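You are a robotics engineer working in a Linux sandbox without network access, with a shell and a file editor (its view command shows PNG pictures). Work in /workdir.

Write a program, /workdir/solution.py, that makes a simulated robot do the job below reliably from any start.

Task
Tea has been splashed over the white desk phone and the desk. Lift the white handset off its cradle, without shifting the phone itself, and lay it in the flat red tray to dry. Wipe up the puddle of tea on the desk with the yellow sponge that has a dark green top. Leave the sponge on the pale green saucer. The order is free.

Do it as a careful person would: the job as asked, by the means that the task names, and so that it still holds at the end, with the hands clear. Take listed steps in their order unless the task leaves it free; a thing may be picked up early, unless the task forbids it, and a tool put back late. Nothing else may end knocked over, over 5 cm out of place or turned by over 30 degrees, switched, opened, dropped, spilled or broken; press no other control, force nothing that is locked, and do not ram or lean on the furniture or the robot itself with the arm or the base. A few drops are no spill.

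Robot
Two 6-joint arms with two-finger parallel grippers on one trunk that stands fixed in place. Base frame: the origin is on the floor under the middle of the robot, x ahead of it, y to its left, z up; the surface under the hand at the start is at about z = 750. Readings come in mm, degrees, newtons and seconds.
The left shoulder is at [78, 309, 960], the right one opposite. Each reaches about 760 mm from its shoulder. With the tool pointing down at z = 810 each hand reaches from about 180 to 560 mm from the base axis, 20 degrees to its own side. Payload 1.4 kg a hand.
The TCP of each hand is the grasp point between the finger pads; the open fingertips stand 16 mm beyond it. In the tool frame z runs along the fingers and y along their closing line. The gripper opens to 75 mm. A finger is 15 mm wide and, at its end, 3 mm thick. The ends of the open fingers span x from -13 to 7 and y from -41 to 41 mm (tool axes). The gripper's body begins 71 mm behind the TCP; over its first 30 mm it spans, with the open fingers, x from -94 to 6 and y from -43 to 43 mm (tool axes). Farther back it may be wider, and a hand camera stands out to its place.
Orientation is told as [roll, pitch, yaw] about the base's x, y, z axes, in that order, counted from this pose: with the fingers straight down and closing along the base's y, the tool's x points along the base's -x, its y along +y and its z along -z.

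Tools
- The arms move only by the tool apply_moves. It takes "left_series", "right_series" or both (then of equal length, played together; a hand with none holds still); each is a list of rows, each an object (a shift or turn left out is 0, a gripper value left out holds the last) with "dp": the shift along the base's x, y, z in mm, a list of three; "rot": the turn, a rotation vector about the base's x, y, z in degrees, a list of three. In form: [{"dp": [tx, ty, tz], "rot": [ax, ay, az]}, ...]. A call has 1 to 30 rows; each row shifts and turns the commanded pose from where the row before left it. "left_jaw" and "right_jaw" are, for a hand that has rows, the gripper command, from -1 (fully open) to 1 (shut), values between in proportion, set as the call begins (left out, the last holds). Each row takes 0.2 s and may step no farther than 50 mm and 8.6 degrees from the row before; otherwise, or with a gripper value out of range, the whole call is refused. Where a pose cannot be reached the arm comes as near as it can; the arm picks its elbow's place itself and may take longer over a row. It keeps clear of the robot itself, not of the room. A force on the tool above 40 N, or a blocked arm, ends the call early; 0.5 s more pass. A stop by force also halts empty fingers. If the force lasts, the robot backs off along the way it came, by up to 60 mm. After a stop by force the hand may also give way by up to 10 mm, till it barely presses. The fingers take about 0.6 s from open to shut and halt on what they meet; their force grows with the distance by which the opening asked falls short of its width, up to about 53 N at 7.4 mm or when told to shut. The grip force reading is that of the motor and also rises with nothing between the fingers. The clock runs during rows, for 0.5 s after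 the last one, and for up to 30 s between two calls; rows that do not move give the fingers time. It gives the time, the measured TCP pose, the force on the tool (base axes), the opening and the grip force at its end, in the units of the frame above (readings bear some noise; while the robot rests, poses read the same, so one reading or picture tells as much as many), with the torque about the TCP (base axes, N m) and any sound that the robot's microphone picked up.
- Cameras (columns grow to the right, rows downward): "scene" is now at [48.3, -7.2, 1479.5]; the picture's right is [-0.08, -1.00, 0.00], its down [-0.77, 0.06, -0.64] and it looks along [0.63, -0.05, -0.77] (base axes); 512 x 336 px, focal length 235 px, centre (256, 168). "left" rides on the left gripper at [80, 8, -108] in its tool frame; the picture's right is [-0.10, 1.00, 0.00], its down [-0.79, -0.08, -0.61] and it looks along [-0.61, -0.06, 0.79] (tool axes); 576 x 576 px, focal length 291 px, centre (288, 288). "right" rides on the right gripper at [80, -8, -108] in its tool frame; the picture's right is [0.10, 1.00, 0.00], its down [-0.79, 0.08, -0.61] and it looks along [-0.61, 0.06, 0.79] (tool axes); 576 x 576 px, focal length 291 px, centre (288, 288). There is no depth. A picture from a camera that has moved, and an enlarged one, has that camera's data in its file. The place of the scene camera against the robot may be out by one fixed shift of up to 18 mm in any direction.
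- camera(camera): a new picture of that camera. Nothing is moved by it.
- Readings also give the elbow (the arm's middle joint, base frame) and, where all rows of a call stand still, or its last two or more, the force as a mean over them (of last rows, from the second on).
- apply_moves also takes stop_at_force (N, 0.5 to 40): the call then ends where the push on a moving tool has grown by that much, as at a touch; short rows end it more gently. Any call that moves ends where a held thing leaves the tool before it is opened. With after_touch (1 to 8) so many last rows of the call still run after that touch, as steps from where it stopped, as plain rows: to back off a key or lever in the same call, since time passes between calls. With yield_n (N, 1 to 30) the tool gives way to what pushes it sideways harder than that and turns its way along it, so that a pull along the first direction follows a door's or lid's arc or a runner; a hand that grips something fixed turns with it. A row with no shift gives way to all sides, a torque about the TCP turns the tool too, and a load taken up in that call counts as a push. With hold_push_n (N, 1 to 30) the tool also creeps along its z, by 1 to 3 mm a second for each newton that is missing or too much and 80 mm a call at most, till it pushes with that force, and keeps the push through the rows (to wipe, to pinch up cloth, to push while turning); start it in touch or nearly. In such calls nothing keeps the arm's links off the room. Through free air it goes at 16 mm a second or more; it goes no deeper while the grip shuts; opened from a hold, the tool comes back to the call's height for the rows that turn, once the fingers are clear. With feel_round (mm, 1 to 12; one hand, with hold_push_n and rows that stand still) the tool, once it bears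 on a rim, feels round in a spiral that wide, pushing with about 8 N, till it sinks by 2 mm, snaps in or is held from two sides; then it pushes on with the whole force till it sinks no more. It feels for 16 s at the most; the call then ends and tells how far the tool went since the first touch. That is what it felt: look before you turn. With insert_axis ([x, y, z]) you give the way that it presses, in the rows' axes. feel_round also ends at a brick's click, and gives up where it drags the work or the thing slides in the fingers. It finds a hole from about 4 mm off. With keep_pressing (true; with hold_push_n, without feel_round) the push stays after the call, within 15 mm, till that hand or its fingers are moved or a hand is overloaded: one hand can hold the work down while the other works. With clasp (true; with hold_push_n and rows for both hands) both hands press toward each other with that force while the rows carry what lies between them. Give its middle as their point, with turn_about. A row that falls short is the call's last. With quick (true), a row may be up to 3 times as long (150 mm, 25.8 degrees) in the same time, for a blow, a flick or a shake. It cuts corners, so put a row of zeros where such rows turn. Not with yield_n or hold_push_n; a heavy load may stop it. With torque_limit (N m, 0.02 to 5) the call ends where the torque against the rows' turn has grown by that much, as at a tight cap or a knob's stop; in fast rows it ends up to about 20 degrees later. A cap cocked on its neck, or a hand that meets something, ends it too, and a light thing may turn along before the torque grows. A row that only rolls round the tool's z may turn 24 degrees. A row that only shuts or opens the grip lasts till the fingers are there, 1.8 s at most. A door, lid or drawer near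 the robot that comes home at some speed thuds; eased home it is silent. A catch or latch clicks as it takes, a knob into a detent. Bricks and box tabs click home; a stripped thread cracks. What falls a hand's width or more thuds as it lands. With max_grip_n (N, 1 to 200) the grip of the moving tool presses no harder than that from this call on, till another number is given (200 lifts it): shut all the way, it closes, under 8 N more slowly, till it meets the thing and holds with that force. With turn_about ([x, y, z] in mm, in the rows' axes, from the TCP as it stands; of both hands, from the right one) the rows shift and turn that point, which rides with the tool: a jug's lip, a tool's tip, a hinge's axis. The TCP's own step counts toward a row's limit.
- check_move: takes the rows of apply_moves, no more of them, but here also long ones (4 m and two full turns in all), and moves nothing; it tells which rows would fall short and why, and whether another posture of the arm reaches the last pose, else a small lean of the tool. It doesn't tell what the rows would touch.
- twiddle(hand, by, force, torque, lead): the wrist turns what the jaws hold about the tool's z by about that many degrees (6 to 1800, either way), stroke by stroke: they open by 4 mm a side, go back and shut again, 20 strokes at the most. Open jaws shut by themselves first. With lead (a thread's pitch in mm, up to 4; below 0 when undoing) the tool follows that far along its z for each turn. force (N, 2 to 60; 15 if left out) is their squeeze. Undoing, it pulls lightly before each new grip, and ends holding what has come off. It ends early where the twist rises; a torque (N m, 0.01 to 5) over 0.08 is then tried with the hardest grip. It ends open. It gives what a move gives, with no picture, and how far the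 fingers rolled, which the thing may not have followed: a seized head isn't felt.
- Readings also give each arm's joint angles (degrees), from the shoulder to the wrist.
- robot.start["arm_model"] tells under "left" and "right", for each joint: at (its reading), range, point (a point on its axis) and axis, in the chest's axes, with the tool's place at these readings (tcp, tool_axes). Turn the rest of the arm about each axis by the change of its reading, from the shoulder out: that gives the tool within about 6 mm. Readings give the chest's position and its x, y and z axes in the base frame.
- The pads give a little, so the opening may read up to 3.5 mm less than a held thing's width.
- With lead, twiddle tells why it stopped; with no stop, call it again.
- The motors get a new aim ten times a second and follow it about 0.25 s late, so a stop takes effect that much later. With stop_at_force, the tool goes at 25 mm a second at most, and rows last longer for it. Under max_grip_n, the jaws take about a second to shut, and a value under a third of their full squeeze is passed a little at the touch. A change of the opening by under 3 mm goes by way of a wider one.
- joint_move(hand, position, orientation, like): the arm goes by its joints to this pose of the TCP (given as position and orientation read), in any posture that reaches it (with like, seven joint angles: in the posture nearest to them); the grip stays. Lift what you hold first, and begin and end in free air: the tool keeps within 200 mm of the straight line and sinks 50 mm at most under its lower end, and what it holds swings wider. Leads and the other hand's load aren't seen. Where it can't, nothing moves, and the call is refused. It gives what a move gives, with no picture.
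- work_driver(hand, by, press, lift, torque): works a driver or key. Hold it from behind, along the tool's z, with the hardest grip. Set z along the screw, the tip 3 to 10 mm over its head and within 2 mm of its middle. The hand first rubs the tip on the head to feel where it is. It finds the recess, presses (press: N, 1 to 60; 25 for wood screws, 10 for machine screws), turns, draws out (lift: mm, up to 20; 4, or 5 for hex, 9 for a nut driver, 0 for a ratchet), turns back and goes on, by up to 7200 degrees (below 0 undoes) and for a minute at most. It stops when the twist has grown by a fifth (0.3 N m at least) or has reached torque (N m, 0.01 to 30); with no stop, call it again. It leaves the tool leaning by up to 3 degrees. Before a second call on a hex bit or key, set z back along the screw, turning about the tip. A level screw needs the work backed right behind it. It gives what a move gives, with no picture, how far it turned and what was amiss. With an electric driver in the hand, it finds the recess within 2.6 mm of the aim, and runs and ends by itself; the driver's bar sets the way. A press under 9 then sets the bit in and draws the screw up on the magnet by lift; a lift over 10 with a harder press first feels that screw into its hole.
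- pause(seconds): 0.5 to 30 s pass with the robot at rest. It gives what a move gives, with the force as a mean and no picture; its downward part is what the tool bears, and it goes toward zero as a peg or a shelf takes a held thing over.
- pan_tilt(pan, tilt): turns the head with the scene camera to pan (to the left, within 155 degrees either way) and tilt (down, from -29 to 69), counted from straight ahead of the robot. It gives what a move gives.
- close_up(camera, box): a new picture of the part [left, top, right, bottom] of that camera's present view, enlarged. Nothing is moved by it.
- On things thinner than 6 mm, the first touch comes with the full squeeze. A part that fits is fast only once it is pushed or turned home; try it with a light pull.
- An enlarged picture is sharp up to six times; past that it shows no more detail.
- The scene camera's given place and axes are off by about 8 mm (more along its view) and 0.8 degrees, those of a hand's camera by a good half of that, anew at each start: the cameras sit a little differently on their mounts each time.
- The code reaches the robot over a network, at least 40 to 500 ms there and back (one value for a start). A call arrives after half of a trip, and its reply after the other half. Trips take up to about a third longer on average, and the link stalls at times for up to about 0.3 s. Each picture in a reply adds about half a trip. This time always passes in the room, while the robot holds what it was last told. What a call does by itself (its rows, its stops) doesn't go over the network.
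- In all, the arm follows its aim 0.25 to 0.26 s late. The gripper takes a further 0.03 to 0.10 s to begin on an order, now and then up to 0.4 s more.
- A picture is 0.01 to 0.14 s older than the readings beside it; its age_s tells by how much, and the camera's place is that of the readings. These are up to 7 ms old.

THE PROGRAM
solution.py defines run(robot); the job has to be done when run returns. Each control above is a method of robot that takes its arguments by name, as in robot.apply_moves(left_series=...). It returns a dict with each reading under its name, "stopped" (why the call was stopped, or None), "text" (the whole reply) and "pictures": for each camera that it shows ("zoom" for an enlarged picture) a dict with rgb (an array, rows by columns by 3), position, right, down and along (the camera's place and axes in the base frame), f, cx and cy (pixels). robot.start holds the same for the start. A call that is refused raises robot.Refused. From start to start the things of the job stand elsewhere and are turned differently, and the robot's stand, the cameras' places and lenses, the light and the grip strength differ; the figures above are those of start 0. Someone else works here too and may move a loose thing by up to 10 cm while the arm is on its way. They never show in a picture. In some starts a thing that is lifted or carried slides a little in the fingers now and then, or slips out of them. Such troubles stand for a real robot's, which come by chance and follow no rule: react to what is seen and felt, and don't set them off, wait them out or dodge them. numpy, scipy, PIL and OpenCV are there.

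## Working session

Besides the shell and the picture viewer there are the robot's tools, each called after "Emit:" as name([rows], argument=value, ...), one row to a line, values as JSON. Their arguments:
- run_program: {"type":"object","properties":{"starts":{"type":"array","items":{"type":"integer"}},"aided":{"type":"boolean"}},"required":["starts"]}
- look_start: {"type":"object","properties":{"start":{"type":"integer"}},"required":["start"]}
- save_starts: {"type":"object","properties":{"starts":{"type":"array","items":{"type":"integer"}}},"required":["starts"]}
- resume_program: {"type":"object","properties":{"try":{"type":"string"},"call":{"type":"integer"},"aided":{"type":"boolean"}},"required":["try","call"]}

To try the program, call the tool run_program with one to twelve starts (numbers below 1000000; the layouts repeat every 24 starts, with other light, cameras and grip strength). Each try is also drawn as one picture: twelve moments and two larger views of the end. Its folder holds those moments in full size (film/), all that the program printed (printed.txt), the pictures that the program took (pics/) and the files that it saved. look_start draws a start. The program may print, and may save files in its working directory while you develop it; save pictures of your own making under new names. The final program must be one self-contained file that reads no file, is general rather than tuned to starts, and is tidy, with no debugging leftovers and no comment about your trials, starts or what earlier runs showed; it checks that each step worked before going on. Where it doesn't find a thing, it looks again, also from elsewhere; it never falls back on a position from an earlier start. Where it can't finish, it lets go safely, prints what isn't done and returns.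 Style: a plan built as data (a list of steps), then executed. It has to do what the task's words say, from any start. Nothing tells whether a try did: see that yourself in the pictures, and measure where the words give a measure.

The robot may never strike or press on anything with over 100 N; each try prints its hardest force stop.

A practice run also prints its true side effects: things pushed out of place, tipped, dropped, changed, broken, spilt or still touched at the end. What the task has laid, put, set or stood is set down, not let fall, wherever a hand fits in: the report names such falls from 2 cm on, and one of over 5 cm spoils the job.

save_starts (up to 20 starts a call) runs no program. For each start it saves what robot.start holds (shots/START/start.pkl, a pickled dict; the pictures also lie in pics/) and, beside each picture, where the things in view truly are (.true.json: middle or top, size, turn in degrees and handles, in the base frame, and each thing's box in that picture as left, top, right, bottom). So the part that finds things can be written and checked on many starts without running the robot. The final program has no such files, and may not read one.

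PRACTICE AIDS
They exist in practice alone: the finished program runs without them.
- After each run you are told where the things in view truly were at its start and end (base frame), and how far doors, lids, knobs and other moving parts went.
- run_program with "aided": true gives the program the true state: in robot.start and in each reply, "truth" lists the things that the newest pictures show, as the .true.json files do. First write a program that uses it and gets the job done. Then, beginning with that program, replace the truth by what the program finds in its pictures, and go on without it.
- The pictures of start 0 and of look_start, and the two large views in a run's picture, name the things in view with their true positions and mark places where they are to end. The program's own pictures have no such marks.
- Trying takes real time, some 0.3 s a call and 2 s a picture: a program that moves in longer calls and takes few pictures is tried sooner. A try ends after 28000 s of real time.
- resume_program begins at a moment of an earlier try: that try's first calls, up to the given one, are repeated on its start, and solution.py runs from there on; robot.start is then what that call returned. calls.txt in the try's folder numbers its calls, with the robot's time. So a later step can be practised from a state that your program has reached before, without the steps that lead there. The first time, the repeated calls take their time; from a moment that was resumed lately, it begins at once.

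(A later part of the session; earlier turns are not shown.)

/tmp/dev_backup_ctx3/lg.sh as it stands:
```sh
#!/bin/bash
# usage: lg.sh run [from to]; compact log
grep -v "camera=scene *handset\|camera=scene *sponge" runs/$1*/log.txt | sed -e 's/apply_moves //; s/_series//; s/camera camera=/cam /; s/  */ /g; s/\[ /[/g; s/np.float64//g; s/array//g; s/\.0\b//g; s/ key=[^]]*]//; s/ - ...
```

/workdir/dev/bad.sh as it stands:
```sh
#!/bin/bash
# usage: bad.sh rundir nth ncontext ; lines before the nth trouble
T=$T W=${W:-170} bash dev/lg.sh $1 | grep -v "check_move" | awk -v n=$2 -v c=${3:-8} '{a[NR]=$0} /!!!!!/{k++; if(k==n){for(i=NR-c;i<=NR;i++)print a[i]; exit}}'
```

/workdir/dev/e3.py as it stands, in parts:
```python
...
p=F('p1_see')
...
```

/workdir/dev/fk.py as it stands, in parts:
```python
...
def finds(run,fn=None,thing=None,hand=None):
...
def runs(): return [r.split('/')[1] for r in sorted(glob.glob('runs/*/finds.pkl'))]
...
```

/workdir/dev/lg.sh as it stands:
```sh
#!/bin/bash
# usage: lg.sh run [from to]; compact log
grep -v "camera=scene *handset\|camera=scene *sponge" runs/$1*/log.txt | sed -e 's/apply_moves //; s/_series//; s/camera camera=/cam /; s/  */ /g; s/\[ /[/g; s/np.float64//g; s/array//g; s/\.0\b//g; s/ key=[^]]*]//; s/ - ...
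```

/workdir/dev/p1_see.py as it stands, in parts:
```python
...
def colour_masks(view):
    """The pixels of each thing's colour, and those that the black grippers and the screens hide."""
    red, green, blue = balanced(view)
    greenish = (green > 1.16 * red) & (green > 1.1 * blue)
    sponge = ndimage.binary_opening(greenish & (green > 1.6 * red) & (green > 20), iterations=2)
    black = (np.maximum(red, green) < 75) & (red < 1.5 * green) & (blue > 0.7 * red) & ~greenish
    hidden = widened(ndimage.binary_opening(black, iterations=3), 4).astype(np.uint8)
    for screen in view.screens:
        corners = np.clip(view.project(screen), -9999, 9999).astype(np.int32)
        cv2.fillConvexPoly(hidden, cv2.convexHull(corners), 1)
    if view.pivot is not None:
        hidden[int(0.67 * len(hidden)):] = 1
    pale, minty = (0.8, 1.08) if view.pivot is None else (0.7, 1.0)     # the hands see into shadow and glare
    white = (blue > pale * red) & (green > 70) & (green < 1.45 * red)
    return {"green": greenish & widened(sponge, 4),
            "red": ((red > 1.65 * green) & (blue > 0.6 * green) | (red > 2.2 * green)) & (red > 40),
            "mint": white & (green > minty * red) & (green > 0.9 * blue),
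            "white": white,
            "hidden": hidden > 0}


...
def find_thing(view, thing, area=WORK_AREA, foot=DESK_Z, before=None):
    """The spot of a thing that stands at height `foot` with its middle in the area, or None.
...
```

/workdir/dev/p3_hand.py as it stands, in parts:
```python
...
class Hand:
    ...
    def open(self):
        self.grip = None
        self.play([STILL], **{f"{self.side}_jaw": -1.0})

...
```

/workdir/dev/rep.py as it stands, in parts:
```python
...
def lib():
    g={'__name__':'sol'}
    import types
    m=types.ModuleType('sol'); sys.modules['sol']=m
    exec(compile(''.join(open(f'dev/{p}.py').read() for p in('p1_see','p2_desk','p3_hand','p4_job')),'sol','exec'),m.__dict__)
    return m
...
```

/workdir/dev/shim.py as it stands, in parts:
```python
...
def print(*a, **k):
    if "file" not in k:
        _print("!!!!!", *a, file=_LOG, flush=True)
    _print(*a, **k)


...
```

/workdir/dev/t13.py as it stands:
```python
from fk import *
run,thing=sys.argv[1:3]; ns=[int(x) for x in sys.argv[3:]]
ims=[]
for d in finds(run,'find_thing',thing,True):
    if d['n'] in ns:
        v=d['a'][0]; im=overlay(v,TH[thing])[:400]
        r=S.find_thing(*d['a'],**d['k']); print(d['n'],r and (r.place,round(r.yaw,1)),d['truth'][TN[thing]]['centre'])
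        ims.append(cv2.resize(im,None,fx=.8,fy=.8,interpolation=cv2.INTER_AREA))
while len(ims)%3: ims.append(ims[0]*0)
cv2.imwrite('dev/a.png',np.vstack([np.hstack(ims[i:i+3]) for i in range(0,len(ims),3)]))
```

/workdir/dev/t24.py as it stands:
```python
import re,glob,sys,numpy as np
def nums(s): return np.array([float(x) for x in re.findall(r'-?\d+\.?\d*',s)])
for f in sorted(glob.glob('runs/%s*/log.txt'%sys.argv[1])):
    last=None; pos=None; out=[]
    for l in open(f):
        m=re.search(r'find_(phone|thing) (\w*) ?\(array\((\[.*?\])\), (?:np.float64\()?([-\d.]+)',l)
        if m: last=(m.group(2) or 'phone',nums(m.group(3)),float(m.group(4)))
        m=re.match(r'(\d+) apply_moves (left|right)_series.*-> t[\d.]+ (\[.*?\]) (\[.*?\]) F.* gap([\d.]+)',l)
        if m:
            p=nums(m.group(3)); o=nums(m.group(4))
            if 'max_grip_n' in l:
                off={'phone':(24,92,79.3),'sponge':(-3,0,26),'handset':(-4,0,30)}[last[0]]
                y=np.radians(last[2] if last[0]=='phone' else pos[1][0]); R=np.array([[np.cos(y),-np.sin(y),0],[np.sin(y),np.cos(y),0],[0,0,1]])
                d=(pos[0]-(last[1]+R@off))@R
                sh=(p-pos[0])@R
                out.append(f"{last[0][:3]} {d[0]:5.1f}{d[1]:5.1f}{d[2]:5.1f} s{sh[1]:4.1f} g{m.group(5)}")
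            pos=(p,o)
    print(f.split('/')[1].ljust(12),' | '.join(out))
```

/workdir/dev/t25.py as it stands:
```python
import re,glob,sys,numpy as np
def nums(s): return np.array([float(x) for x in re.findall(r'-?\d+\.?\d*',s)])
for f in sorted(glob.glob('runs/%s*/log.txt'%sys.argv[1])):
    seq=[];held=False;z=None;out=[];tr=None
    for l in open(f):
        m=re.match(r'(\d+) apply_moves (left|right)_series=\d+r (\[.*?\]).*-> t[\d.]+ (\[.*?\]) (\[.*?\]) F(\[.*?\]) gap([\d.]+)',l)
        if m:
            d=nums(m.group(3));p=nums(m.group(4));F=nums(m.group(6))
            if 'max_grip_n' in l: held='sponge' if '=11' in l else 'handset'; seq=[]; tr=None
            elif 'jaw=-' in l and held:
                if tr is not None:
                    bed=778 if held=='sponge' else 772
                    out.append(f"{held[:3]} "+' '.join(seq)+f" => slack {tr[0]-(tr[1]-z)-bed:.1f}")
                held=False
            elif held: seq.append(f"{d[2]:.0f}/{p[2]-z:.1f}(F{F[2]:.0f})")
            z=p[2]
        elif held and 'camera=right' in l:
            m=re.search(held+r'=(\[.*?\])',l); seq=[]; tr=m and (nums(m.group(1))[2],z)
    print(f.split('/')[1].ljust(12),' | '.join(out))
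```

Emit:
run_program(starts=[53,50,51,58,64], aided=true)

```text
start 53: the program ran to its end; ended at 333 s after 208 calls; force stops 0; side effects: none; picture: runs/025_start53/film.png
truly, at the start (base frame, mm): cordless phone handset middle [519.0, 175.0, 811.0], turned -87.0 degrees; void card tray bed top [550.0, -170.0, 754.0], turned -90.0 degrees; sponge middle [290.0, -131.0, 766.0]; saucer middle [456.0, -403.0, 756.0], turned -20.0 degrees; white printer scanner lid middle [520.0, 508.0, 921.0], turned to -0.0 degrees (shut 0.0, open 80.0); white printer middle [518.0, 528.0, 841.0], turned -178.0 degrees; void card tray middle [550.0, -170.0, 756.0], turned -90.0 degrees; desk phone hash key middle [468.0, 55.0, 784.0], slid to -0.0 (shut 0.0, open 2.0); desk phone nine key middle [487.0, 56.0, 788.0], slid to -0.0 (shut 0.0, open 2.0); desk phone zero key middle [467.0, 76.0, 783.0], slid to -0.0 (shut 0.0, open 2.0); desk phone star key middle [466.0, 97.0, 783.0], slid to -0.0 (shut 0.0, open 2.0); desk phone six key middle [506.0, 58.0, 792.0], slid to -0.0 (shut 0.0, open 2.0); desk phone eight key middle [486.0, 77.0, 788.0], slid to -0.0 (shut 0.0, open 2.0); desk phone seven key middle [485.0, 98.0, 787.0], slid to -0.0 (shut 0.0, open 2.0); desk phone three key middle [525.0, 59.0, 797.0], slid to -0.0 (shut 0.0, open 2.0); desk phone four key middle [503.0, 99.0, 791.0], slid to -0.0 (shut 0.0, open 2.0)
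truly, at the end (base frame, mm): cordless phone handset middle [550.0, -165.0, 772.0], turned 0.0 degrees; void card tray bed top [550.0, -170.0, 754.0], turned -90.0 degrees; sponge middle [458.0, -405.0, 778.0]; saucer middle [456.0, -403.0, 756.0], turned -20.0 degrees; white printer scanner lid middle [520.0, 508.0, 921.0], turned to -0.0 degrees (shut 0.0, open 80.0); white printer middle [518.0, 528.0, 841.0], turned -178.0 degrees; gift box cord handle middle [372.0, -805.0, 891.0], turned to 138.0 degrees (shut -25.0, open 138.0)
truly, parts that move: white printer scanner lid turns from 0 (shut) to 80 (open) degrees: -0 at the start, -0 to -0 on the way, -0 at the end; desk phone hash key slides from 0 (shut) to 2 (open) mm: -0 at the start, -0 to -0 on the way, -0 at the end; desk phone nine key slides from 0 (shut) to 2 (open) mm: -0 at the start, -0 to -0 on the way, -0 at the end; desk phone zero key slides from 0 (shut) to 2 (open) mm: -0 at the start, -0 to -0 on the way, -0 at the end; desk phone star key slides from 0 (shut) to 2 (open) mm: -0 at the start, -0 to -0 on the way, -0 at the end; desk phone six key slides from 0 (shut) to 2 (open) mm: -0 at the start, -0 to -0 on the way, -0 at the end; desk phone eight key slides from 0 (shut) to 2 (open) mm: -0 at the start, -0 to -0 on the way, -0 at the end; desk phone seven key slides from 0 (shut) to 2 (open) mm: -0 at the start, -0 to -0 on the way, -0 at the end
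Trouble: the right hand was stopped: out of reach
Trouble: the right hand does not hold the handset

start 50: the program ran to its end; ended at 234 s after 170 calls; force stops 0; side effects: none; picture: runs/025_start50/film.png
truly, at the start (base frame, mm): cordless phone handset middle [569.0, 275.0, 811.0], turned -87.0 degrees; void card tray bed top [600.0, -70.0, 754.0], turned -90.0 degrees; sponge middle [388.0, -154.0, 766.0]; saucer middle [393.0, -300.0, 756.0], turned 56.0 degrees; white printer scanner lid middle [570.0, 608.0, 921.0], turned to -0.0 degrees (shut 0.0, open 80.0); white printer middle [568.0, 628.0, 841.0], turned -178.0 degrees; void card tray middle [600.0, -70.0, 756.0], turned -90.0 degrees; desk phone star key middle [516.0, 197.0, 783.0], slid to -0.0 (shut 0.0, open 2.0); desk phone seven key middle [535.0, 198.0, 787.0], slid to -0.0 (shut 0.0, open 2.0); desk phone zero key middle [517.0, 176.0, 783.0], slid to -0.0 (shut 0.0, open 2.0); desk phone four key middle [553.0, 199.0, 791.0], slid to -0.0 (shut 0.0, open 2.0); desk phone eight key middle [536.0, 177.0, 788.0], slid to -0.0 (shut 0.0, open 2.0); desk phone hash key middle [518.0, 155.0, 784.0], slid to -0.0 (shut 0.0, open 2.0); desk phone one key middle [572.0, 201.0, 796.0], slid to -0.0 (shut 0.0, open 2.0); desk phone five key middle [555.0, 178.0, 792.0], slid to -0.0 (shut 0.0, open 2.0); desk phone nine key middle [537.0, 156.0, 788.0], slid to -0.0 (shut 0.0, open 2.0)
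truly, at the end (base frame, mm): cordless phone handset middle [600.0, -72.0, 772.0], turned 0.0 degrees; void card tray bed top [600.0, -70.0, 754.0], turned -90.0 degrees; sponge middle [394.0, -295.0, 778.0]; saucer middle [393.0, -300.0, 756.0], turned 56.0 degrees; white printer scanner lid middle [570.0, 608.0, 921.0], turned to -0.0 degrees (shut 0.0, open 80.0); white printer middle [568.0, 628.0, 841.0], turned -178.0 degrees; desk phone star key middle [515.0, 196.0, 783.0], slid to -0.0 (shut 0.0, open 2.0); gift box middle [485.0, -706.0, 838.0], turned -91.0 degrees; desk phone seven key middle [534.0, 198.0, 787.0], slid to -0.0 (shut 0.0, open 2.0); desk phone zero key middle [517.0, 175.0, 783.0], slid to -0.0 (shut 0.0, open 2.0); desk phone four key middle [553.0, 199.0, 791.0], slid to -0.0 (shut 0.0, open 2.0); desk phone eight key middle [536.0, 177.0, 788.0], slid to -0.0 (shut 0.0, open 2.0); desk phone hash key middle [518.0, 154.0, 784.0], slid to -0.0 (shut 0.0, open 2.0)
truly, parts that move: white printer scanner lid turns from 0 (shut) to 80 (open) degrees: -0 at the start, -0 to -0 on the way, -0 at the end; desk phone star key slides from 0 (shut) to 2 (open) mm: -0 at the start, -0 to -0 on the way, -0 at the end; desk phone seven key slides from 0 (shut) to 2 (open) mm: -0 at the start, -0 to -0 on the way, -0 at the end; desk phone zero key slides from 0 (shut) to 2 (open) mm: -0 at the start, -0 to -0 on the way, -0 at the end; desk phone four key slides from 0 (shut) to 2 (open) mm: -0 at the start, -0 to -0 on the way, -0 at the end; desk phone eight key slides from 0 (shut) to 2 (open) mm: -0 at the start, -0 to -0 on the way, -0 at the end; desk phone hash key slides from 0 (shut) to 2 (open) mm: -0 at the start, -0 to -0 on the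 way, -0 at the end; desk phone one key slides from 0 (shut) to 2 (open) mm: -0 at the start, -0 to -0 on the way, -0 at the end
Trouble: the right hand does not see what it was sent to

start 51: the program ran to its end; ended at 188 s after 152 calls; force stops 0; side effects: none; picture: runs/025_start51/film.png
truly, at the start (base frame, mm): cordless phone handset middle [569.0, 225.0, 811.0], turned -87.0 degrees; void card tray bed top [600.0, -120.0, 754.0], turned -90.0 degrees; sponge middle [341.0, -88.0, 766.0]; saucer middle [324.0, -397.0, 756.0], turned -134.0 degrees; white printer scanner lid middle [570.0, 558.0, 921.0], turned to -0.0 degrees (shut 0.0, open 80.0); void card tray middle [600.0, -120.0, 756.0], turned -90.0 degrees; white printer middle [568.0, 578.0, 841.0], turned -178.0 degrees; desk phone star key middle [516.0, 147.0, 783.0], slid to -0.0 (shut 0.0, open 2.0); desk phone zero key middle [517.0, 126.0, 783.0], slid to -0.0 (shut 0.0, open 2.0); desk phone eight key middle [536.0, 127.0, 788.0], slid to -0.0 (shut 0.0, open 2.0); desk phone hash key middle [518.0, 105.0, 784.0], slid to -0.0 (shut 0.0, open 2.0); desk phone five key middle [555.0, 128.0, 792.0], slid to -0.0 (shut 0.0, open 2.0); desk phone nine key middle [537.0, 106.0, 788.0], slid to -0.0 (shut 0.0, open 2.0); desk phone six key middle [556.0, 107.0, 792.0], slid to -0.0 (shut 0.0, open 2.0)
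truly, at the end (base frame, mm): cordless phone handset middle [595.0, -120.0, 772.0], turned 1.0 degrees; void card tray bed top [598.0, -119.0, 754.0], turned -90.0 degrees; sponge middle [327.0, -394.0, 778.0]; saucer middle [324.0, -397.0, 756.0], turned -134.0 degrees; white printer scanner lid middle [570.0, 558.0, 921.0], turned to -0.0 degrees (shut 0.0, open 80.0); white printer middle [568.0, 578.0, 841.0], turned -178.0 degrees; gift box cord handle middle [422.0, -755.0, 891.0], turned to 138.0 degrees (shut -25.0, open 138.0); desk phone star key middle [516.0, 147.0, 783.0], slid to -0.0 (shut 0.0, open 2.0)
truly, parts that move: white printer scanner lid turns from 0 (shut) to 80 (open) degrees: -0 at the start, -0 to -0 on the way, -0 at the end; desk phone star key slides from 0 (shut) to 2 (open) mm: -0 at the start, -0 to -0 on the way, -0 at the end; desk phone zero key slides from 0 (shut) to 2 (open) mm: -0 at the start, -0 to -0 on the way, -0 at the end; desk phone eight key slides from 0 (shut) to 2 (open) mm: -0 at the start, -0 to -0 on the way, -0 at the end; desk phone hash key slides from 0 (shut) to 2 (open) mm: -0 at the start, -0 to -0 on the way, -0 at the end; desk phone five key slides from 0 (shut) to 2 (open) mm: -0 at the start, -0 to -0 on the way, -0 at the end; desk phone nine key slides from 0 (shut) to 2 (open) mm: -0 at the start, -0 to -0 on the way, -0 at the end; desk phone six key slides from 0 (shut) to 2 (open) mm: -0 at the start, -0 to -0 on the way, -0 at the end

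start 58: the program ran to its end; ended at 248 s after 156 calls; force stops 0; side effects: none; picture: runs/025_start58/film.png
truly, at the start (base frame, mm): cordless phone handset middle [569.0, 225.0, 811.0], turned -87.0 degrees; void card tray bed top [600.0, -120.0, 754.0], turned -90.0 degrees; sponge middle [396.0, -100.0, 766.0]; saucer middle [454.0, -325.0, 756.0], turned -49.0 degrees; void card tray middle [600.0, -120.0, 756.0], turned -90.0 degrees; white printer scanner lid middle [570.0, 558.0, 921.0], turned to -0.0 degrees (shut 0.0, open 80.0); white printer middle [568.0, 578.0, 841.0], turned -178.0 degrees; desk phone hash key middle [518.0, 105.0, 784.0], slid to -0.0 (shut 0.0, open 2.0); desk phone nine key middle [537.0, 106.0, 788.0], slid to -0.0 (shut 0.0, open 2.0); desk phone zero key middle [517.0, 126.0, 783.0], slid to -0.0 (shut 0.0, open 2.0); desk phone six key middle [556.0, 107.0, 792.0], slid to -0.0 (shut 0.0, open 2.0); desk phone eight key middle [536.0, 127.0, 788.0], slid to -0.0 (shut 0.0, open 2.0); desk phone three key middle [575.0, 109.0, 797.0], slid to -0.0 (shut 0.0, open 2.0); desk phone five key middle [555.0, 128.0, 792.0], slid to -0.0 (shut 0.0, open 2.0); desk phone star key middle [516.0, 147.0, 783.0], slid to -0.0 (shut 0.0, open 2.0); desk phone seven key middle [535.0, 148.0, 787.0], slid to -0.0 (shut 0.0, open 2.0)
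truly, at the end (base frame, mm): cordless phone handset middle [608.0, -117.0, 772.0], turned 1.0 degrees; void card tray bed top [600.0, -120.0, 754.0], turned -90.0 degrees; sponge middle [455.0, -325.0, 778.0]; saucer middle [454.0, -325.0, 756.0], turned -49.0 degrees; white printer scanner lid middle [570.0, 558.0, 921.0], turned to -0.0 degrees (shut 0.0, open 80.0); white printer middle [568.0, 578.0, 841.0], turned -178.0 degrees
truly, parts that move: white printer scanner lid turns from 0 (shut) to 80 (open) degrees: -0 at the start, -0 to -0 on the way, -0 at the end; desk phone hash key slides from 0 (shut) to 2 (open) mm: -0 at the start, -0 to -0 on the way, -0 at the end; desk phone nine key slides from 0 (shut) to 2 (open) mm: -0 at the start, -0 to -0 on the way, -0 at the end; desk phone zero key slides from 0 (shut) to 2 (open) mm: -0 at the start, -0 to -0 on the way, -0 at the end; desk phone six key slides from 0 (shut) to 2 (open) mm: -0 at the start, -0 to -0 on the way, -0 at the end; desk phone eight key slides from 0 (shut) to 2 (open) mm: -0 at the start, -0 to -0 on the way, -0 at the end; desk phone three key slides from 0 (shut) to 2 (open) mm: -0 at the start, -0 to -0 on the way, -0 at the end; desk phone five key slides from 0 (shut) to 2 (open) mm: -0 at the start, -0 to -0 on the way, -0 at the end

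start 64: the program ran to its end; ended at 250 s after 152 calls; force stops 0; side effects: none; picture: runs/025_start64/film.png
truly, at the start (base frame, mm): cordless phone handset middle [569.0, 275.0, 811.0], turned -87.0 degrees; void card tray bed top [600.0, -70.0, 754.0], turned -90.0 degrees; sponge middle [341.0, -163.0, 766.0]; saucer middle [529.0, -276.0, 756.0], turned 36.0 degrees; white printer scanner lid middle [570.0, 608.0, 921.0], turned to -0.0 degrees (shut 0.0, open 80.0); white printer middle [568.0, 628.0, 841.0], turned -178.0 degrees; desk phone star key middle [516.0, 197.0, 783.0], slid to -0.0 (shut 0.0, open 2.0); void card tray middle [600.0, -70.0, 756.0], turned -90.0 degrees; desk phone seven key middle [535.0, 198.0, 787.0], slid to -0.0 (shut 0.0, open 2.0); desk phone zero key middle [517.0, 176.0, 783.0], slid to -0.0 (shut 0.0, open 2.0); desk phone four key middle [553.0, 199.0, 791.0], slid to -0.0 (shut 0.0, open 2.0); desk phone eight key middle [536.0, 177.0, 788.0], slid to -0.0 (shut 0.0, open 2.0); desk phone hash key middle [518.0, 155.0, 784.0], slid to -0.0 (shut 0.0, open 2.0); desk phone one key middle [572.0, 201.0, 796.0], slid to -0.0 (shut 0.0, open 2.0); desk phone five key middle [555.0, 178.0, 792.0], slid to -0.0 (shut 0.0, open 2.0); desk phone nine key middle [537.0, 156.0, 788.0], slid to -0.0 (shut 0.0, open 2.0)
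truly, at the end (base frame, mm): cordless phone handset middle [608.0, -67.0, 772.0], turned 0.0 degrees; void card tray bed top [600.0, -70.0, 754.0], turned -90.0 degrees; sponge middle [527.0, -274.0, 778.0]; saucer middle [529.0, -276.0, 756.0], turned 36.0 degrees; white printer scanner lid middle [570.0, 608.0, 921.0], turned to -0.0 degrees (shut 0.0, open 80.0); gift box middle [485.0, -706.0, 838.0], turned -91.0 degrees; white printer middle [568.0, 628.0, 841.0], turned -178.0 degrees; desk phone star key middle [516.0, 197.0, 783.0], slid to -0.0 (shut 0.0, open 2.0); desk phone seven key middle [534.0, 198.0, 787.0], slid to -0.0 (shut 0.0, open 2.0); desk phone zero key middle [517.0, 176.0, 783.0], slid to -0.0 (shut 0.0, open 2.0); desk phone four key middle [553.0, 199.0, 791.0], slid to -0.0 (shut 0.0, open 2.0); desk phone eight key middle [536.0, 177.0, 788.0], slid to -0.0 (shut 0.0, open 2.0); desk phone hash key middle [518.0, 155.0, 784.0], slid to -0.0 (shut 0.0, open 2.0)
truly, parts that move: white printer scanner lid turns from 0 (shut) to 80 (open) degrees: -0 at the start, -0 to -0 on the way, -0 at the end; desk phone star key slides from 0 (shut) to 2 (open) mm: -0 at the start, -0 to -0 on the way, -0 at the end; desk phone seven key slides from 0 (shut) to 2 (open) mm: -0 at the start, -0 to -0 on the way, -0 at the end; desk phone zero key slides from 0 (shut) to 2 (open) mm: -0 at the start, -0 to -0 on the way, -0 at the end; desk phone four key slides from 0 (shut) to 2 (open) mm: -0 at the start, -0 to -0 on the way, -0 at the end; desk phone eight key slides from 0 (shut) to 2 (open) mm: -0 at the start, -0 to -0 on the way, -0 at the end; desk phone hash key slides from 0 (shut) to 2 (open) mm: -0 at the start, -0 to -0 on the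 way, -0 at the end; desk phone one key slides from 0 (shut) to 2 (open) mm: -0 at the start, -0 to -0 on the way, -0 at the end
```

```bash
cd /workdir && for r in runs/025*; do echo $r $(grep -B1 RELEASE $r/log.txt | grep -v '^--' | paste - - | python3 -c "
import sys,re
for l in sys.stdin:
    n,h=re.search(r'RELEASE (\w+) (\w+)',l).groups(); m=re.search(n+r'=\[[^,]*,[^,]*, ([\d.]+)\]( y\S+ t\S+)?',l); print(n[:3],h[0],m and m.group(1),m and (m.group(2) or '').split()[-1:],'|',end=' ')
"); done; python3 dev/t24.py 025; python3 dev/t25.py 025 >/dev/null
C='s/ (saucer|tray)=\[[^]]*\]( y[-0-9.]+)?( t[0-9.]+)?( top[0-9.]+)?//g; s/ F\[[^]]*\]//'
echo; T=1 W=330 bash dev/bad.sh 025_start53 1 14 | sed -E "$C" | cut -c1-300; echo;  T=1 W=200 bash dev/bad.sh 025_start53 2 10 | sed -E "$C"; echo; T=1 W=200 bash dev/bad.sh 025_start50 1 12 | sed -E "$C"
```

```text
runs/025_start50 spo r 779.0 [] | han l 768.0 ['t0'] | han r 776.0 ['t12'] |
runs/025_start51 spo r 778.0 [] | han l 768.0 ['t1'] | han r 773.0 ['t4'] |
runs/025_start53 spo r 767.0 [] | spo r 779.0 [] | han l 768.0 ['t0'] | han r 775.0 ['t5'] |
runs/025_start58 spo r 779.0 [] | han l 769.0 ['t3'] | han r 781.0 ['t15'] |
runs/025_start64 spo r 779.0 [] | han l 768.0 ['t1'] | han r 783.0 ['t22'] |
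025_start50  spo   0.3  0.9 -2.3 s-0.0 g44.2 | pho   2.4 -1.3 -0.7 s 0.6 g35.9 | han  -1.3  0.0 -0.6 s 0.3 g36.1
025_start51  spo   0.7 -0.5 -0.3 s 1.2 g41.9 | pho   1.1 -0.3  2.2 s 0.2 g35.8 | han  -0.4 -1.8 -1.7 s 0.3 g36.6
025_start53  spo   1.6  0.8 -0.8 s-0.3 g43.6 | spo   1.5  1.4  0.5 s-1.2 g43.5 | pho   0.7 -0.9 -1.3 s 0.9 g36.7 | han   0.9 -0.2  0.7 s-1.0 g35.5 | han   1.3  0.1 -0.3 s 0.0 g36.0
025_start58  spo   0.1 -1.4  0.0 s 0.4 g40.9 | pho  -0.4  0.4 -1.4 s-0.7 g35.9 | han  -1.1 -0.3 -1.1 s 0.2 g35.9
025_start64  spo   0.5 -0.7 -1.4 s-0.3 g41.4 | pho   2.2  1.6 -1.0 s 0.0 g36.0 | han  -2.4 -1.7 -3.1 s 1.7 g35.9

26 right=6r [0 0 -38] [292.6 -137.5 809.5] [17.8 -0 0.1] gap75.1 f0
27 cam right handset=[519, 175, 811] y-87 t13 sponge=[290, -131, 766] top782
 find_thing sponge (([291.9, -135.9, 752.8]), (18.3))
28 right=5r [-0.7 1.6 -30.7] [290.3 -135.6 778 ] [18.5 -0.5 -0.2] gap75.1 f0.1
29 right=3r [0 0 0] max_grip_n=11 right_jaw=1 [291.2 -135.6 778 ] [18.8 -0.2 -0.4] gap43.6 f7.3
30 right=4r [0 0 31] [288 -138.8 802.7] [18.7 -1.4 -0.7] gap38.9 f7.6
31 right=13r [60.8 244.9 -0.8] [349.4 103.4 807.1] [0 -0.4 -0.7] gap39 f7.2
32 right=1r [-2.8 1 4 ] [349.7 104.8 806.3] [0.2 -0.5 -0.6] gap39 f7.4
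33 right=4r [0 0 -22] [348.7 106.2 790.3] [0.3 -0.4 -0.5] gap39 f7.4
34 right=3r [1.3 3.8 -18.3] [350.2 110.3 782.6] [0.3 -0.2 0.1] gap38.9 f7.8
35 cam right handset=[519, 175, 811] y-87 t13 sponge=[346, 115, 767] top784
 RELEASE sponge right
36 right=1r [0 0 0] right_jaw=-1 [350.1 110.2 776.7] [0.3 -0.1 0.2] gap75.1 f0
37 right=6r [0 0 45] [354.5 115 822.7] [0.3 1.4 2 ] gap75.1 f0 TEXT right hand out of reach, approached as far as the arm can: row 6 (row 6: joint 4 at its end (1 is at the shoulder); short by 6 mm and 0 degrees)
!!!!! Trouble: the right hand was stopped: out of reach

 find_thing handset (([390.2, -64.5, 743.6]), (-4.4))
152 right=2r [28.4 15.7 -22.9] [382.8 -65.2 846.6] [-4.5 24.8 -0.3] gap74.9 f0
153 right=6r [0 0 -38] [383.9 -62.8 810.9] [-4.6 25.2 0.1] gap74.9 f0
154 cam right handset=[385, -52, 768] y-95 t0 sponge=[458, -405, 778] top794
 find_thing handset (([393.1, -60.8, 744.7]), (175.8))
155 right=6r [5.2 2.3 -36.2] [390 -60.8 775.4] [-4.6 25.2 0 ] gap74.9 f0.1
156 right=3r [0 0 0] max_grip_n=30 right_jaw=1 [390.8 -61.9 773.7] [-4.3 25.2 -0.1] gap35.5 f29.3
157 right=4r [0 0 31] [382.4 -68.9 790.5] [-4.3 23.4 -1.8] gap35.5 f29
158 right=2r [0 0 14.2] [386.9 -64.8 810 ] [-4.3 24 -1.3] gap6.9 f0.1 STOP stopped in row 2 (right hand): the held thing left the tool; the commanded pose is now the measured one TEXT 
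159 right=4r [0 0 0] [386.9 -64.7 810.2] [-4.3 24 -1.3] gap0 f1.9
!!!!! Trouble: the right hand does not hold the handset

109 close_up camera=scene box=[205, 94, 321, 192] handset=[378, 2, 768] y-89 t0 sponge=[394, -295, 778] top794
 find_thing handset None
111 close_up camera=scene box=[93, 93, 470, 284] handset=[378, 2, 768] y-89 t0 sponge=[394, -295, 778] top794
 find_phone (([531.7, 189.2, 750 ]), (4.9))
 find_thing tray (([590.3, -52.5, 750 ]), (91))
 find_thing sponge (([400.1, -282.9, 750 ]), (2.5))
 find_thing saucer None
 find_thing handset (([376.7, 17.8, 750 ]), (2.3))
114 right=13r [115.7 407.7 -104.7] [342 -14.6 906.9] [2.6 24.5 0.4] gap74.8 f0
115 right=6r [0 0 -38] [344.7 -10.2 871.9] [2.6 24.9 0.8] gap74.8 f0
116 cam right handset=[378, 2, 768] y-89 t0 sponge=[394, -295, 778] top794
 find_thing handset None
!!!!! Trouble: the right hand does not see what it was sent to
```

```bash
cd /workdir && T=1 W=200 bash dev/lg.sh 025_start50 | grep -A22 '!!!!!' | grep -A1 "cam right" | cut -c1-100; python3 dev/t13.py 025_start50 handset 116 $(T=1 bash dev/lg.sh 025_start50 | grep -A32 '!!!!!' | grep "cam right" | head -2 | cut -d' ' -f1)
```

```text
129 cam right handset=[378, 2, 768] y-89 t0 sponge=[394, -295, 778] top794 saucer=[393, -300, 756] t
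 find_thing handset (([369 , 4.2, 750.2]), (2))
--
133 cam right handset=[332, -53, 768] y-89 t0 sponge=[394, -295, 778] top794 saucer=[393, -300, 756]
116 None [378.0, 2.0, 768.0]
129 (array([369. ,   4.2, 750.2]), np.float64(2.0)) [378.0, 2.0, 768.0]
133 (array([333.6, -41.1, 750.3]), np.float64(2.9)) [332.0, -53.0, 768.0]
```

View /workdir/dev/a.png

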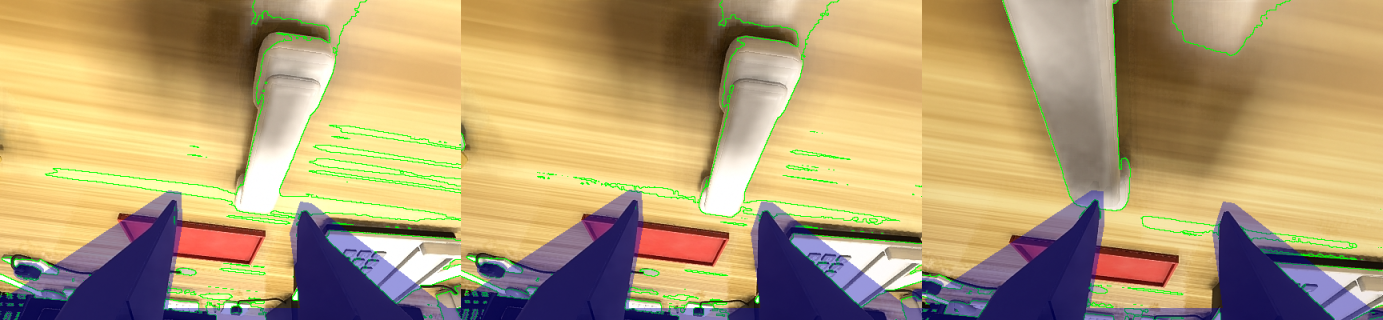

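```bash
cd /workdir && cat > dev/t29.py <<'EOF'
from fk import *
import types
from multiprocessing import Pool
src=''.join(open(f'dev/{p}.py').read() for p in('p1_see','p2_desk','p3_hand','p4_job'))
def variant(a,b):
    assert a in src
    m=types.ModuleType('sol'); exec(compile(src.replace(a,b),'sol','exec'),m.__dict__); return m
V=[variant("else (0.7, 1.0)",f"else ({t}, 1.0)") for t in (0.7,0.76,0.82)]
def one(run):
    o=[]
    for d in finds(run,'find_thing','handset',True):
        t=d['truth']['cordless phone handset']
        if t['centre'][2]>772: continue
        row=[]
        for M in V:
            r=M.find_thing(d['a'][0],M.HANDSET,*d['a'][2:])
            row.append([np.nan]*4 if r is None else [*(r.place-t['centre']+[0,0,18]),(r.yaw-t['yaw']-90+90)%180-90])
        o.append((run,d['n'],np.array(row)))
    return o
with Pool(2) as p: R=sum(p.map(one,runs()),[])
pickle.dump(R,open('dev/r29.pkl','wb'))
A=np.array([r[2] for r in R]); print(len(A),'fails',np.isnan(A[:,:,0]).sum(0))
for r in R:
    a=r[2]
    if np.isnan(a).any() or np.ptp(a[:,:2],axis=0).max()>5: print(r[0],r[1],' | '.join(str(x) for x in a))
EOF
time python3 dev/t29.py
```

```text
136 fails [1 0 1]
015_start12 115 [ 0.7  1.6  1.5 -3. ] | [ 5.1  3.1 -4.3 -3.5] | [ 8.1  6.8 -9.1 -4.1]
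015_start16 115 [ 2.4 -8.6 -8.5 -1.6] | [  1.   -8.4 -15.   -2.5] | [ 12.7  -7.4 -20.   -2.8]
015_start16 119 [ 7.1 -1.1 -2.3 -0.9] | [11.5  0.3 -4.2 -1.3] | [14.3  1.9 -6.6 -1.4]
015_start16 127 [ 6.2 -2.8 -2.4 -1. ] | [ 9.2 -3.7 -5.2 -1.2] | [12.1 -0.3 -7.1 -1.6]
015_start2 112 [-0.2  5.3  2.6  0.2] | [-2.6  5.7 -3.7 -0.6] | [  3.1   8.3 -11.5  -1.5]
015_start2 116 [ 5.2 10.1  1.7  0.1] | [ 6.9 10.1 -0.9 -0.1] | [11.1 11.4 -5.3 -0.2]
015_start5 143 [ 12.4 -12.9  -8.9   1.7] | [ 13.4 -13.4 -13.7   1.5] | [ 10.7 -18.2 -22.7   0.3]
015_start9 110 [ 3.  -8.5 -3.   1.6] | [ 1.2 -7.5 -8.3  1.2] | [ 10.5  -7.9 -14.3   0.9]
015_start9 114 [ 6.4 -3.2 -0.6  1.8] | [ 7.2 -3.  -2.3  1.6] | [13.9 -1.7 -6.2  1.5]
015_start9 118 [ 4.6 -4.4 -0.9  2. ] | [ 9.7 -2.8 -3.6  1.8] | [ 5.9 -4.5 -7.2  1. ]
017_start10 100 [ 2.4 -9.1 -6.3 -0.3] | [  8.4 -14.9 -15.5  -1. ] | [ 13.   -8.8 -15.7  -0.6]
017_start10 104 [ 6.5 -4.9 -4.4  0. ] | [12.2 -4.3 -7.6 -0.3] | [13.8 -1.3 -8.7 -0.9]
017_start10 112 [ 5.4 -3.9 -3.7  0.2] | [11.4 -3.3 -7.2  0. ] | [ 13.1  -1.8 -10.1  -0.3]
017_start10 120 [ 6.4 -3.8 -4.1  0.2] | [11.7 -2.6 -7.1  0.2] | [13.2  0.2 -9.4 -0.6]
017_start10 147 [ 3.9 -3.4 -1.6  1.1] | [ 4.5 -3.  -5.3  0.9] | [15.9 -0.2 -8.2  0.9]
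017_start10 151 [-0.6 10.2 -0.1 -4.7] | [-1.9 12.6  1.5 -5.5] | [nan nan nan nan]
017_start10 155 [ 5.1 -6.3 -3.1  2.6] | [ 6.6 -8.2 -4.1  2.5] | [ 11.  -14.5  -0.5   3.6]
017_start10 163 [ 6.2 -4.2 -0.5  0.4] | [ 7.1  0.8 -4.2 -0.1] | [  9.8  -3.4 -14.5  -1.1]
017_start10 167 [ 3.2 -2.2 -0.3  0.5] | [ 6.7 -3.8 -6.2 -0.4] | [ 10.1  -1.  -14.3  -1.1]
017_start10 184 [ 9.7 -2.4 -0.6  1. ] | [15.  -4.2 -7.1  0.5] | [ 17.6  -3.6 -11.1   0.2]
017_start10 196 [ 2.2 -0.1 -0.3  0.5] | [ 6.3 -1.9 -8.  -0.2] | [ 10.1  -3.1 -14.6  -1. ]
017_start10 200 [ 7.2  1.4 -0.1  0.6] | [ 9.5  0.1 -5.1 -0.2] | [ 12.6  -1.9 -14.   -1.3]
017_start10 204 [ 7.5  0.5 -0.3  0.5] | [ 8.8  0.1 -3.9 -0.3] | [ 12.8  -3.2 -13.9  -1.3]
017_start10 208 [ 3.6 -1.5  0.4  0.4] | [ 7.  -4.2 -7.2 -0.5] | [  8.6  -4.7 -13.8  -1.4]
019_start0 82 [2.  7.9 5.4 1.4] | [5.7 9.1 0.7 1.8] | [ 6.7 16.5  2.9  0.7]
019_start5 138 [ 12.7 -14.3  -5.7   1.3] | [ 11.2 -14.3 -10.9   0.7] | [  4.6 -18.2 -16.2  -0.1]
019_start6 123 [ 7.5 -2.5 -2.4 -2. ] | [11.7 -2.7 -4.4 -2. ] | [13.8 -0.5 -6.1 -2.2]
020_start1 133 [44.3 99.9 -2.6 11.2] | [ 3.8 -9.7 -3.1  0.8] | [  5.  -10.   -7.2   0.5]
020_start1 158 [ 2.7 -1.4  2.   0.9] | [ 4.  -9.4 -1.2  0.9] | [ 6.1 -9.7 -4.6  0.8]
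020_start1 170 [ 5.5 -1.9  3.3  0.6] | [ 6.6 -1.8  1.9  0.7] | [ 6.  -9.1  1.6  1.2]
020_start1 174 [ 12.5 104.4  -2.3   8.9] | [ 3.8 -5.9  3.6  1.3] | [ 5.2 -6.   2.   1.3]
020_start3 129 [-1.1 23.   4.3  1.4] | [ 0.5 20.7  3.9  0.6] | [ 3.3 17.1  2.5 -1. ]
020_start3 133 [-0.  14.6  6.   0.4] | [ 0.7 15.3  4.7  0.3] | [ 6.  17.9  2.8  0.4]
020_start7 75 [ 1.2 -2.7 -5.7 -4.5] | [  6.8  -2.2 -11.1  -5.1] | [  4.    6.3 -14.4  -6.8]
020_start7 85 [ 3.3  4.  -0.2 -3.6] | [ 3.8  5.7 -2.6 -4.2] | [11.9 11.  -7.  -4.2]
020_start7 89 [ 3.4  2.9  1.9 -3.4] | [ 6.3 -1.7  1.2 -2.8] | [ 9.5  9.1 -4.6 -3.8]
021_start14 103 [10.5 -8.3 -4.1  0.3] | [12.1 -9.3 -6.3  0.2] | [ 15.5 -11.9  -8.8   0.4]
021_start14 107 [ 8.6 -6.2 -3.6 -0. ] | [ 9.  -5.1 -4.3  0.1] | [  9.8 -10.6 -10.9  -1.3]
021_start17 116 [ 8.2 -1.6 -4.9 -4.2] | [  5.   -6.1 -14.9  -5.4] | [ 11.7  -0.6 -11.6  -4.3]
021_start17 120 [13.9 12.3 -2.7 -3.7] | [21.  13.  -7.1 -2.5] | [ 36.4  15.8 -12.3   0.5]
021_start18 113 [  2.  -22.   -5.3   0.6] | [ -0.7 -21.2  -8.4   0.1] | [ -6.6 -28.7 -11.8   0. ]
021_start18 117 [ 8.4 -5.7 -5.6  0.8] | [ 9.6 -2.2 -6.5 -0.4] | [ 13.7   6.  -17.5  -5.2]
022_start13 109 [ 6.9 13.5  3.3  1.6] | [ 9.2 10.   3.2 -0.2] | [13.6  6.3 -0.   0.7]
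022_start20 168 [-3.6 -0.3 -2.5 -2.3] | [ 3.2 -2.  -9.8 -2.8] | [  4.8   1.6 -16.1  -3.6]
022_start20 172 [ 0.7  1.9 -5.5 -1.5] | [ 2.3  0.5 -7.2 -1.7] | [ 20.5   2.6 -12.9  -0.8]
022_start22 108 [ 6.8 -7.2 -4.4  1.5] | [12.5 -6.1 -7.8  1.4] | [ 13.9  -4.1 -10.5   0.6]
023_start1 139 [  3.6 -10.6  -4.7   1.3] | [  6.  -13.2 -12.6   0.7] | [ -9.6 -17.  -14.3   0. ]
023_start23 112 [-7.4 -0.2 -1.5 -0.2] | [-2.2  3.1 -9.9 -0.7] | [ -2.5   4.6 -14.6  -1.2]
023_start23 120 [ 1.9  9.  -0.5  0.9] | [-1.6 11.4  4.6  0.7] | [ 3.5  6.9 -8.2 -0.2]
023_start6 109 [ 2.6 -9.4 -6.  -3.3] | [ -0.4  -8.3 -14.2  -4.5] | [  9.2  -9.5 -19.   -4.4]
023_start6 113 [ 6.9 -1.2 -1.4 -2.8] | [10.  -2.6 -6.2 -3.6] | [16.7  0.  -9.4 -3.8]
023_start7 106 [ 4.8 -8.3 -4.4 -2.7] | [  3.  -11.5 -13.   -3.6] | [ 16.4  -5.4 -14.9  -3.2]
023_start7 110 [ 9.4 -1.8 -2.4 -2.6] | [13.9 -1.8 -6.1 -2.8] | [ 16.8  -1.  -11.5  -3.5]
023_start7 114 [ 7.2 -1.9 -1.6 -2.7] | [12.8 -2.7 -5.7 -2.9] | [15.1 -0.8 -9.7 -3.6]
024_start42 122 [  5.9 -17.5  -9.5   1.1] | [ 13.7 -15.2 -16.5   0.4] | [ 15.  -15.4 -20.9   0.3]
024_start42 126 [ 1.8 -4.4 -4.6  4.2] | [12.9 -7.1 -7.4  1.5] | [33.  -7.9 -7.9  0.9]
024_start44 121 [-4.7  1.1 -2.4 -2.7] | [-6.4  0.2 -8.1 -3.3] | [ -1.   -0.3 -15.9  -4. ]
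024_start44 125 [-0.5  5.7 -0.4 -2.3] | [ 4.9  4.4 -3.6 -2.3] | [ 6.9  4.9 -6.9 -3. ]
025_start50 116 [nan nan nan nan] | [-0.4  6.1 -9.4 -0. ] | [ -0.2   7.6 -13.8  -0.5]
025_start50 129 [-9.   2.2  0.2  1. ] | [ 1.2  8.  -8.9  0.1] | [ -0.7   7.6 -16.6  -0.9]
025_start50 133 [ 1.6 11.9  0.3  1.9] | [ 4.  12.9 -2.6  1.8] | [ 38.2  13.9 -20.    4.3]
025_start51 115 [-3.  10.  -0.6 -1.3] | [-5.3 11.7 -7.1 -2.3] | [ -0.1  10.4 -15.1  -3. ]
025_start53 150 [  5.2 -12.5  -6.4   0.6] | [ 12.4 -11.5 -11.6   0.6] | [ 12.2 -12.5 -18.1  -0. ]
025_start53 154 [ 8.1 -8.8 -5.3  0.8] | [14.3 -8.3 -7.5  1. ] | [16.6 -7.1 -9.9  0.8]
025_start53 176 [ 8.6 -9.3 -5.9  1.2] | [13.3 -9.2 -8.2  1.7] | [ 15.5  -7.6 -10.1   1.3]
025_start53 180 [ 6.9 -7.5 -5.   1.3] | [11.8 -8.4 -7.2  1.4] | [14.2 -6.7 -8.7  1.2]
025_start58 117 [-4.5 -8.2 -5.6 -2.1] | [  4.1 -13.7 -13.6  -1.7] | [ 12.3  -8.5 -14.8  -1.1]
025_start58 121 [-0.4 -2.6  3.2  0.1] | [11.2 -5.9 -6.8 -0.4] | [ 14.4  -4.6 -10.3  -0.7]
025_start58 125 [ 5.9 -6.4 -3.  -0. ] | [ 9.4 -6.6 -6.2 -0.1] | [12.7 -5.8 -9.4 -0.6]
025_start64 118 [ 5.7 -1.4 -3.3 -1.6] | [ 5.9 -1.5 -5.6 -1.9] | [11.6  0.8 -8.3 -2.2]
real	1m53.263s
user	3m17.373s
sys	0m5.667s
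```

```bash
cd /workdir && sed -e 's/^V=.*/V=[variant("\\"white\\": white,",x) for x in ("\\"white\\": white,","\\"white\\": ndimage.binary_opening(white, iterations=4),","\\"white\\": ndimage.binary_opening(white, np.ones((9,9))),")]/' -e 's/>5: print/>3: print/' dev/t29.py > dev/t30.py && grep ^V= dev/t30.py && python3 dev/t30.py
```

```text
V=[variant("\"white\": white,",x) for x in ("\"white\": white,","\"white\": ndimage.binary_opening(white, iterations=4),","\"white\": ndimage.binary_opening(white, np.ones((9,9))),")]
136 fails [1 0 0]
017_start10 163 [ 6.2 -4.2 -0.5  0.4] | [ 5.3 -2.3 -4.   0.6] | [ 4.4 -0.8 -3.7  0.6]
017_start10 196 [ 2.2 -0.1 -0.3  0.5] | [ 5.2 -1.  -3.7  0.7] | [ 5.3 -1.3 -3.8  0.6]
017_start10 200 [ 7.2  1.4 -0.1  0.6] | [ 6.1 -3.8 -2.5  0.5] | [ 6.3 -3.8 -2.5  0.5]
017_start10 204 [ 7.5  0.5 -0.3  0.5] | [ 6.6 -4.4 -2.7  0.4] | [ 6.7 -4.5 -2.8  0.4]
017_start10 208 [ 3.6 -1.5  0.4  0.4] | [ 6.8 -3.8 -3.   0.5] | [ 6.9 -4.1 -3.   0.5]
020_start1 133 [44.3 99.9 -2.6 11.2] | [ 4.5 -1.1  1.   0.9] | [ 4.5 -0.9  1.   0.9]
020_start1 174 [ 12.5 104.4  -2.3   8.9] | [ 3.4 -1.4  4.4  1. ] | [ 2.3 -5.7  5.2  1.3]
023_start1 139 [  3.6 -10.6  -4.7   1.3] | [  7.4 -11.   -5.3   1.4] | [  6.9 -11.4  -5.4   1.4]
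023_start23 112 [-7.4 -0.2 -1.5 -0.2] | [-1.7  5.  -3.5 -0.1] | [-1.6  4.9 -3.5 -0. ]
024_start42 126 [ 1.8 -4.4 -4.6  4.2] | [10.4 -6.1 -4.8  1.8] | [10.8 -6.1 -5.1  1.7]
025_start50 116 [nan nan nan nan] | [-9.9  7.3 -0.8  0.1] | [-9.3  8.3 -1.  -0.2]
025_start50 129 [-9.   2.2  0.2  1. ] | [-5.2  6.5 -2.1  0.7] | [-8.9  4.9 -3.2  0.4]
025_start58 117 [-4.5 -8.2 -5.6 -2.1] | [ -3.3 -11.4  -6.3  -1.4] | [ -3.2 -11.6  -6.4  -1.4]
```

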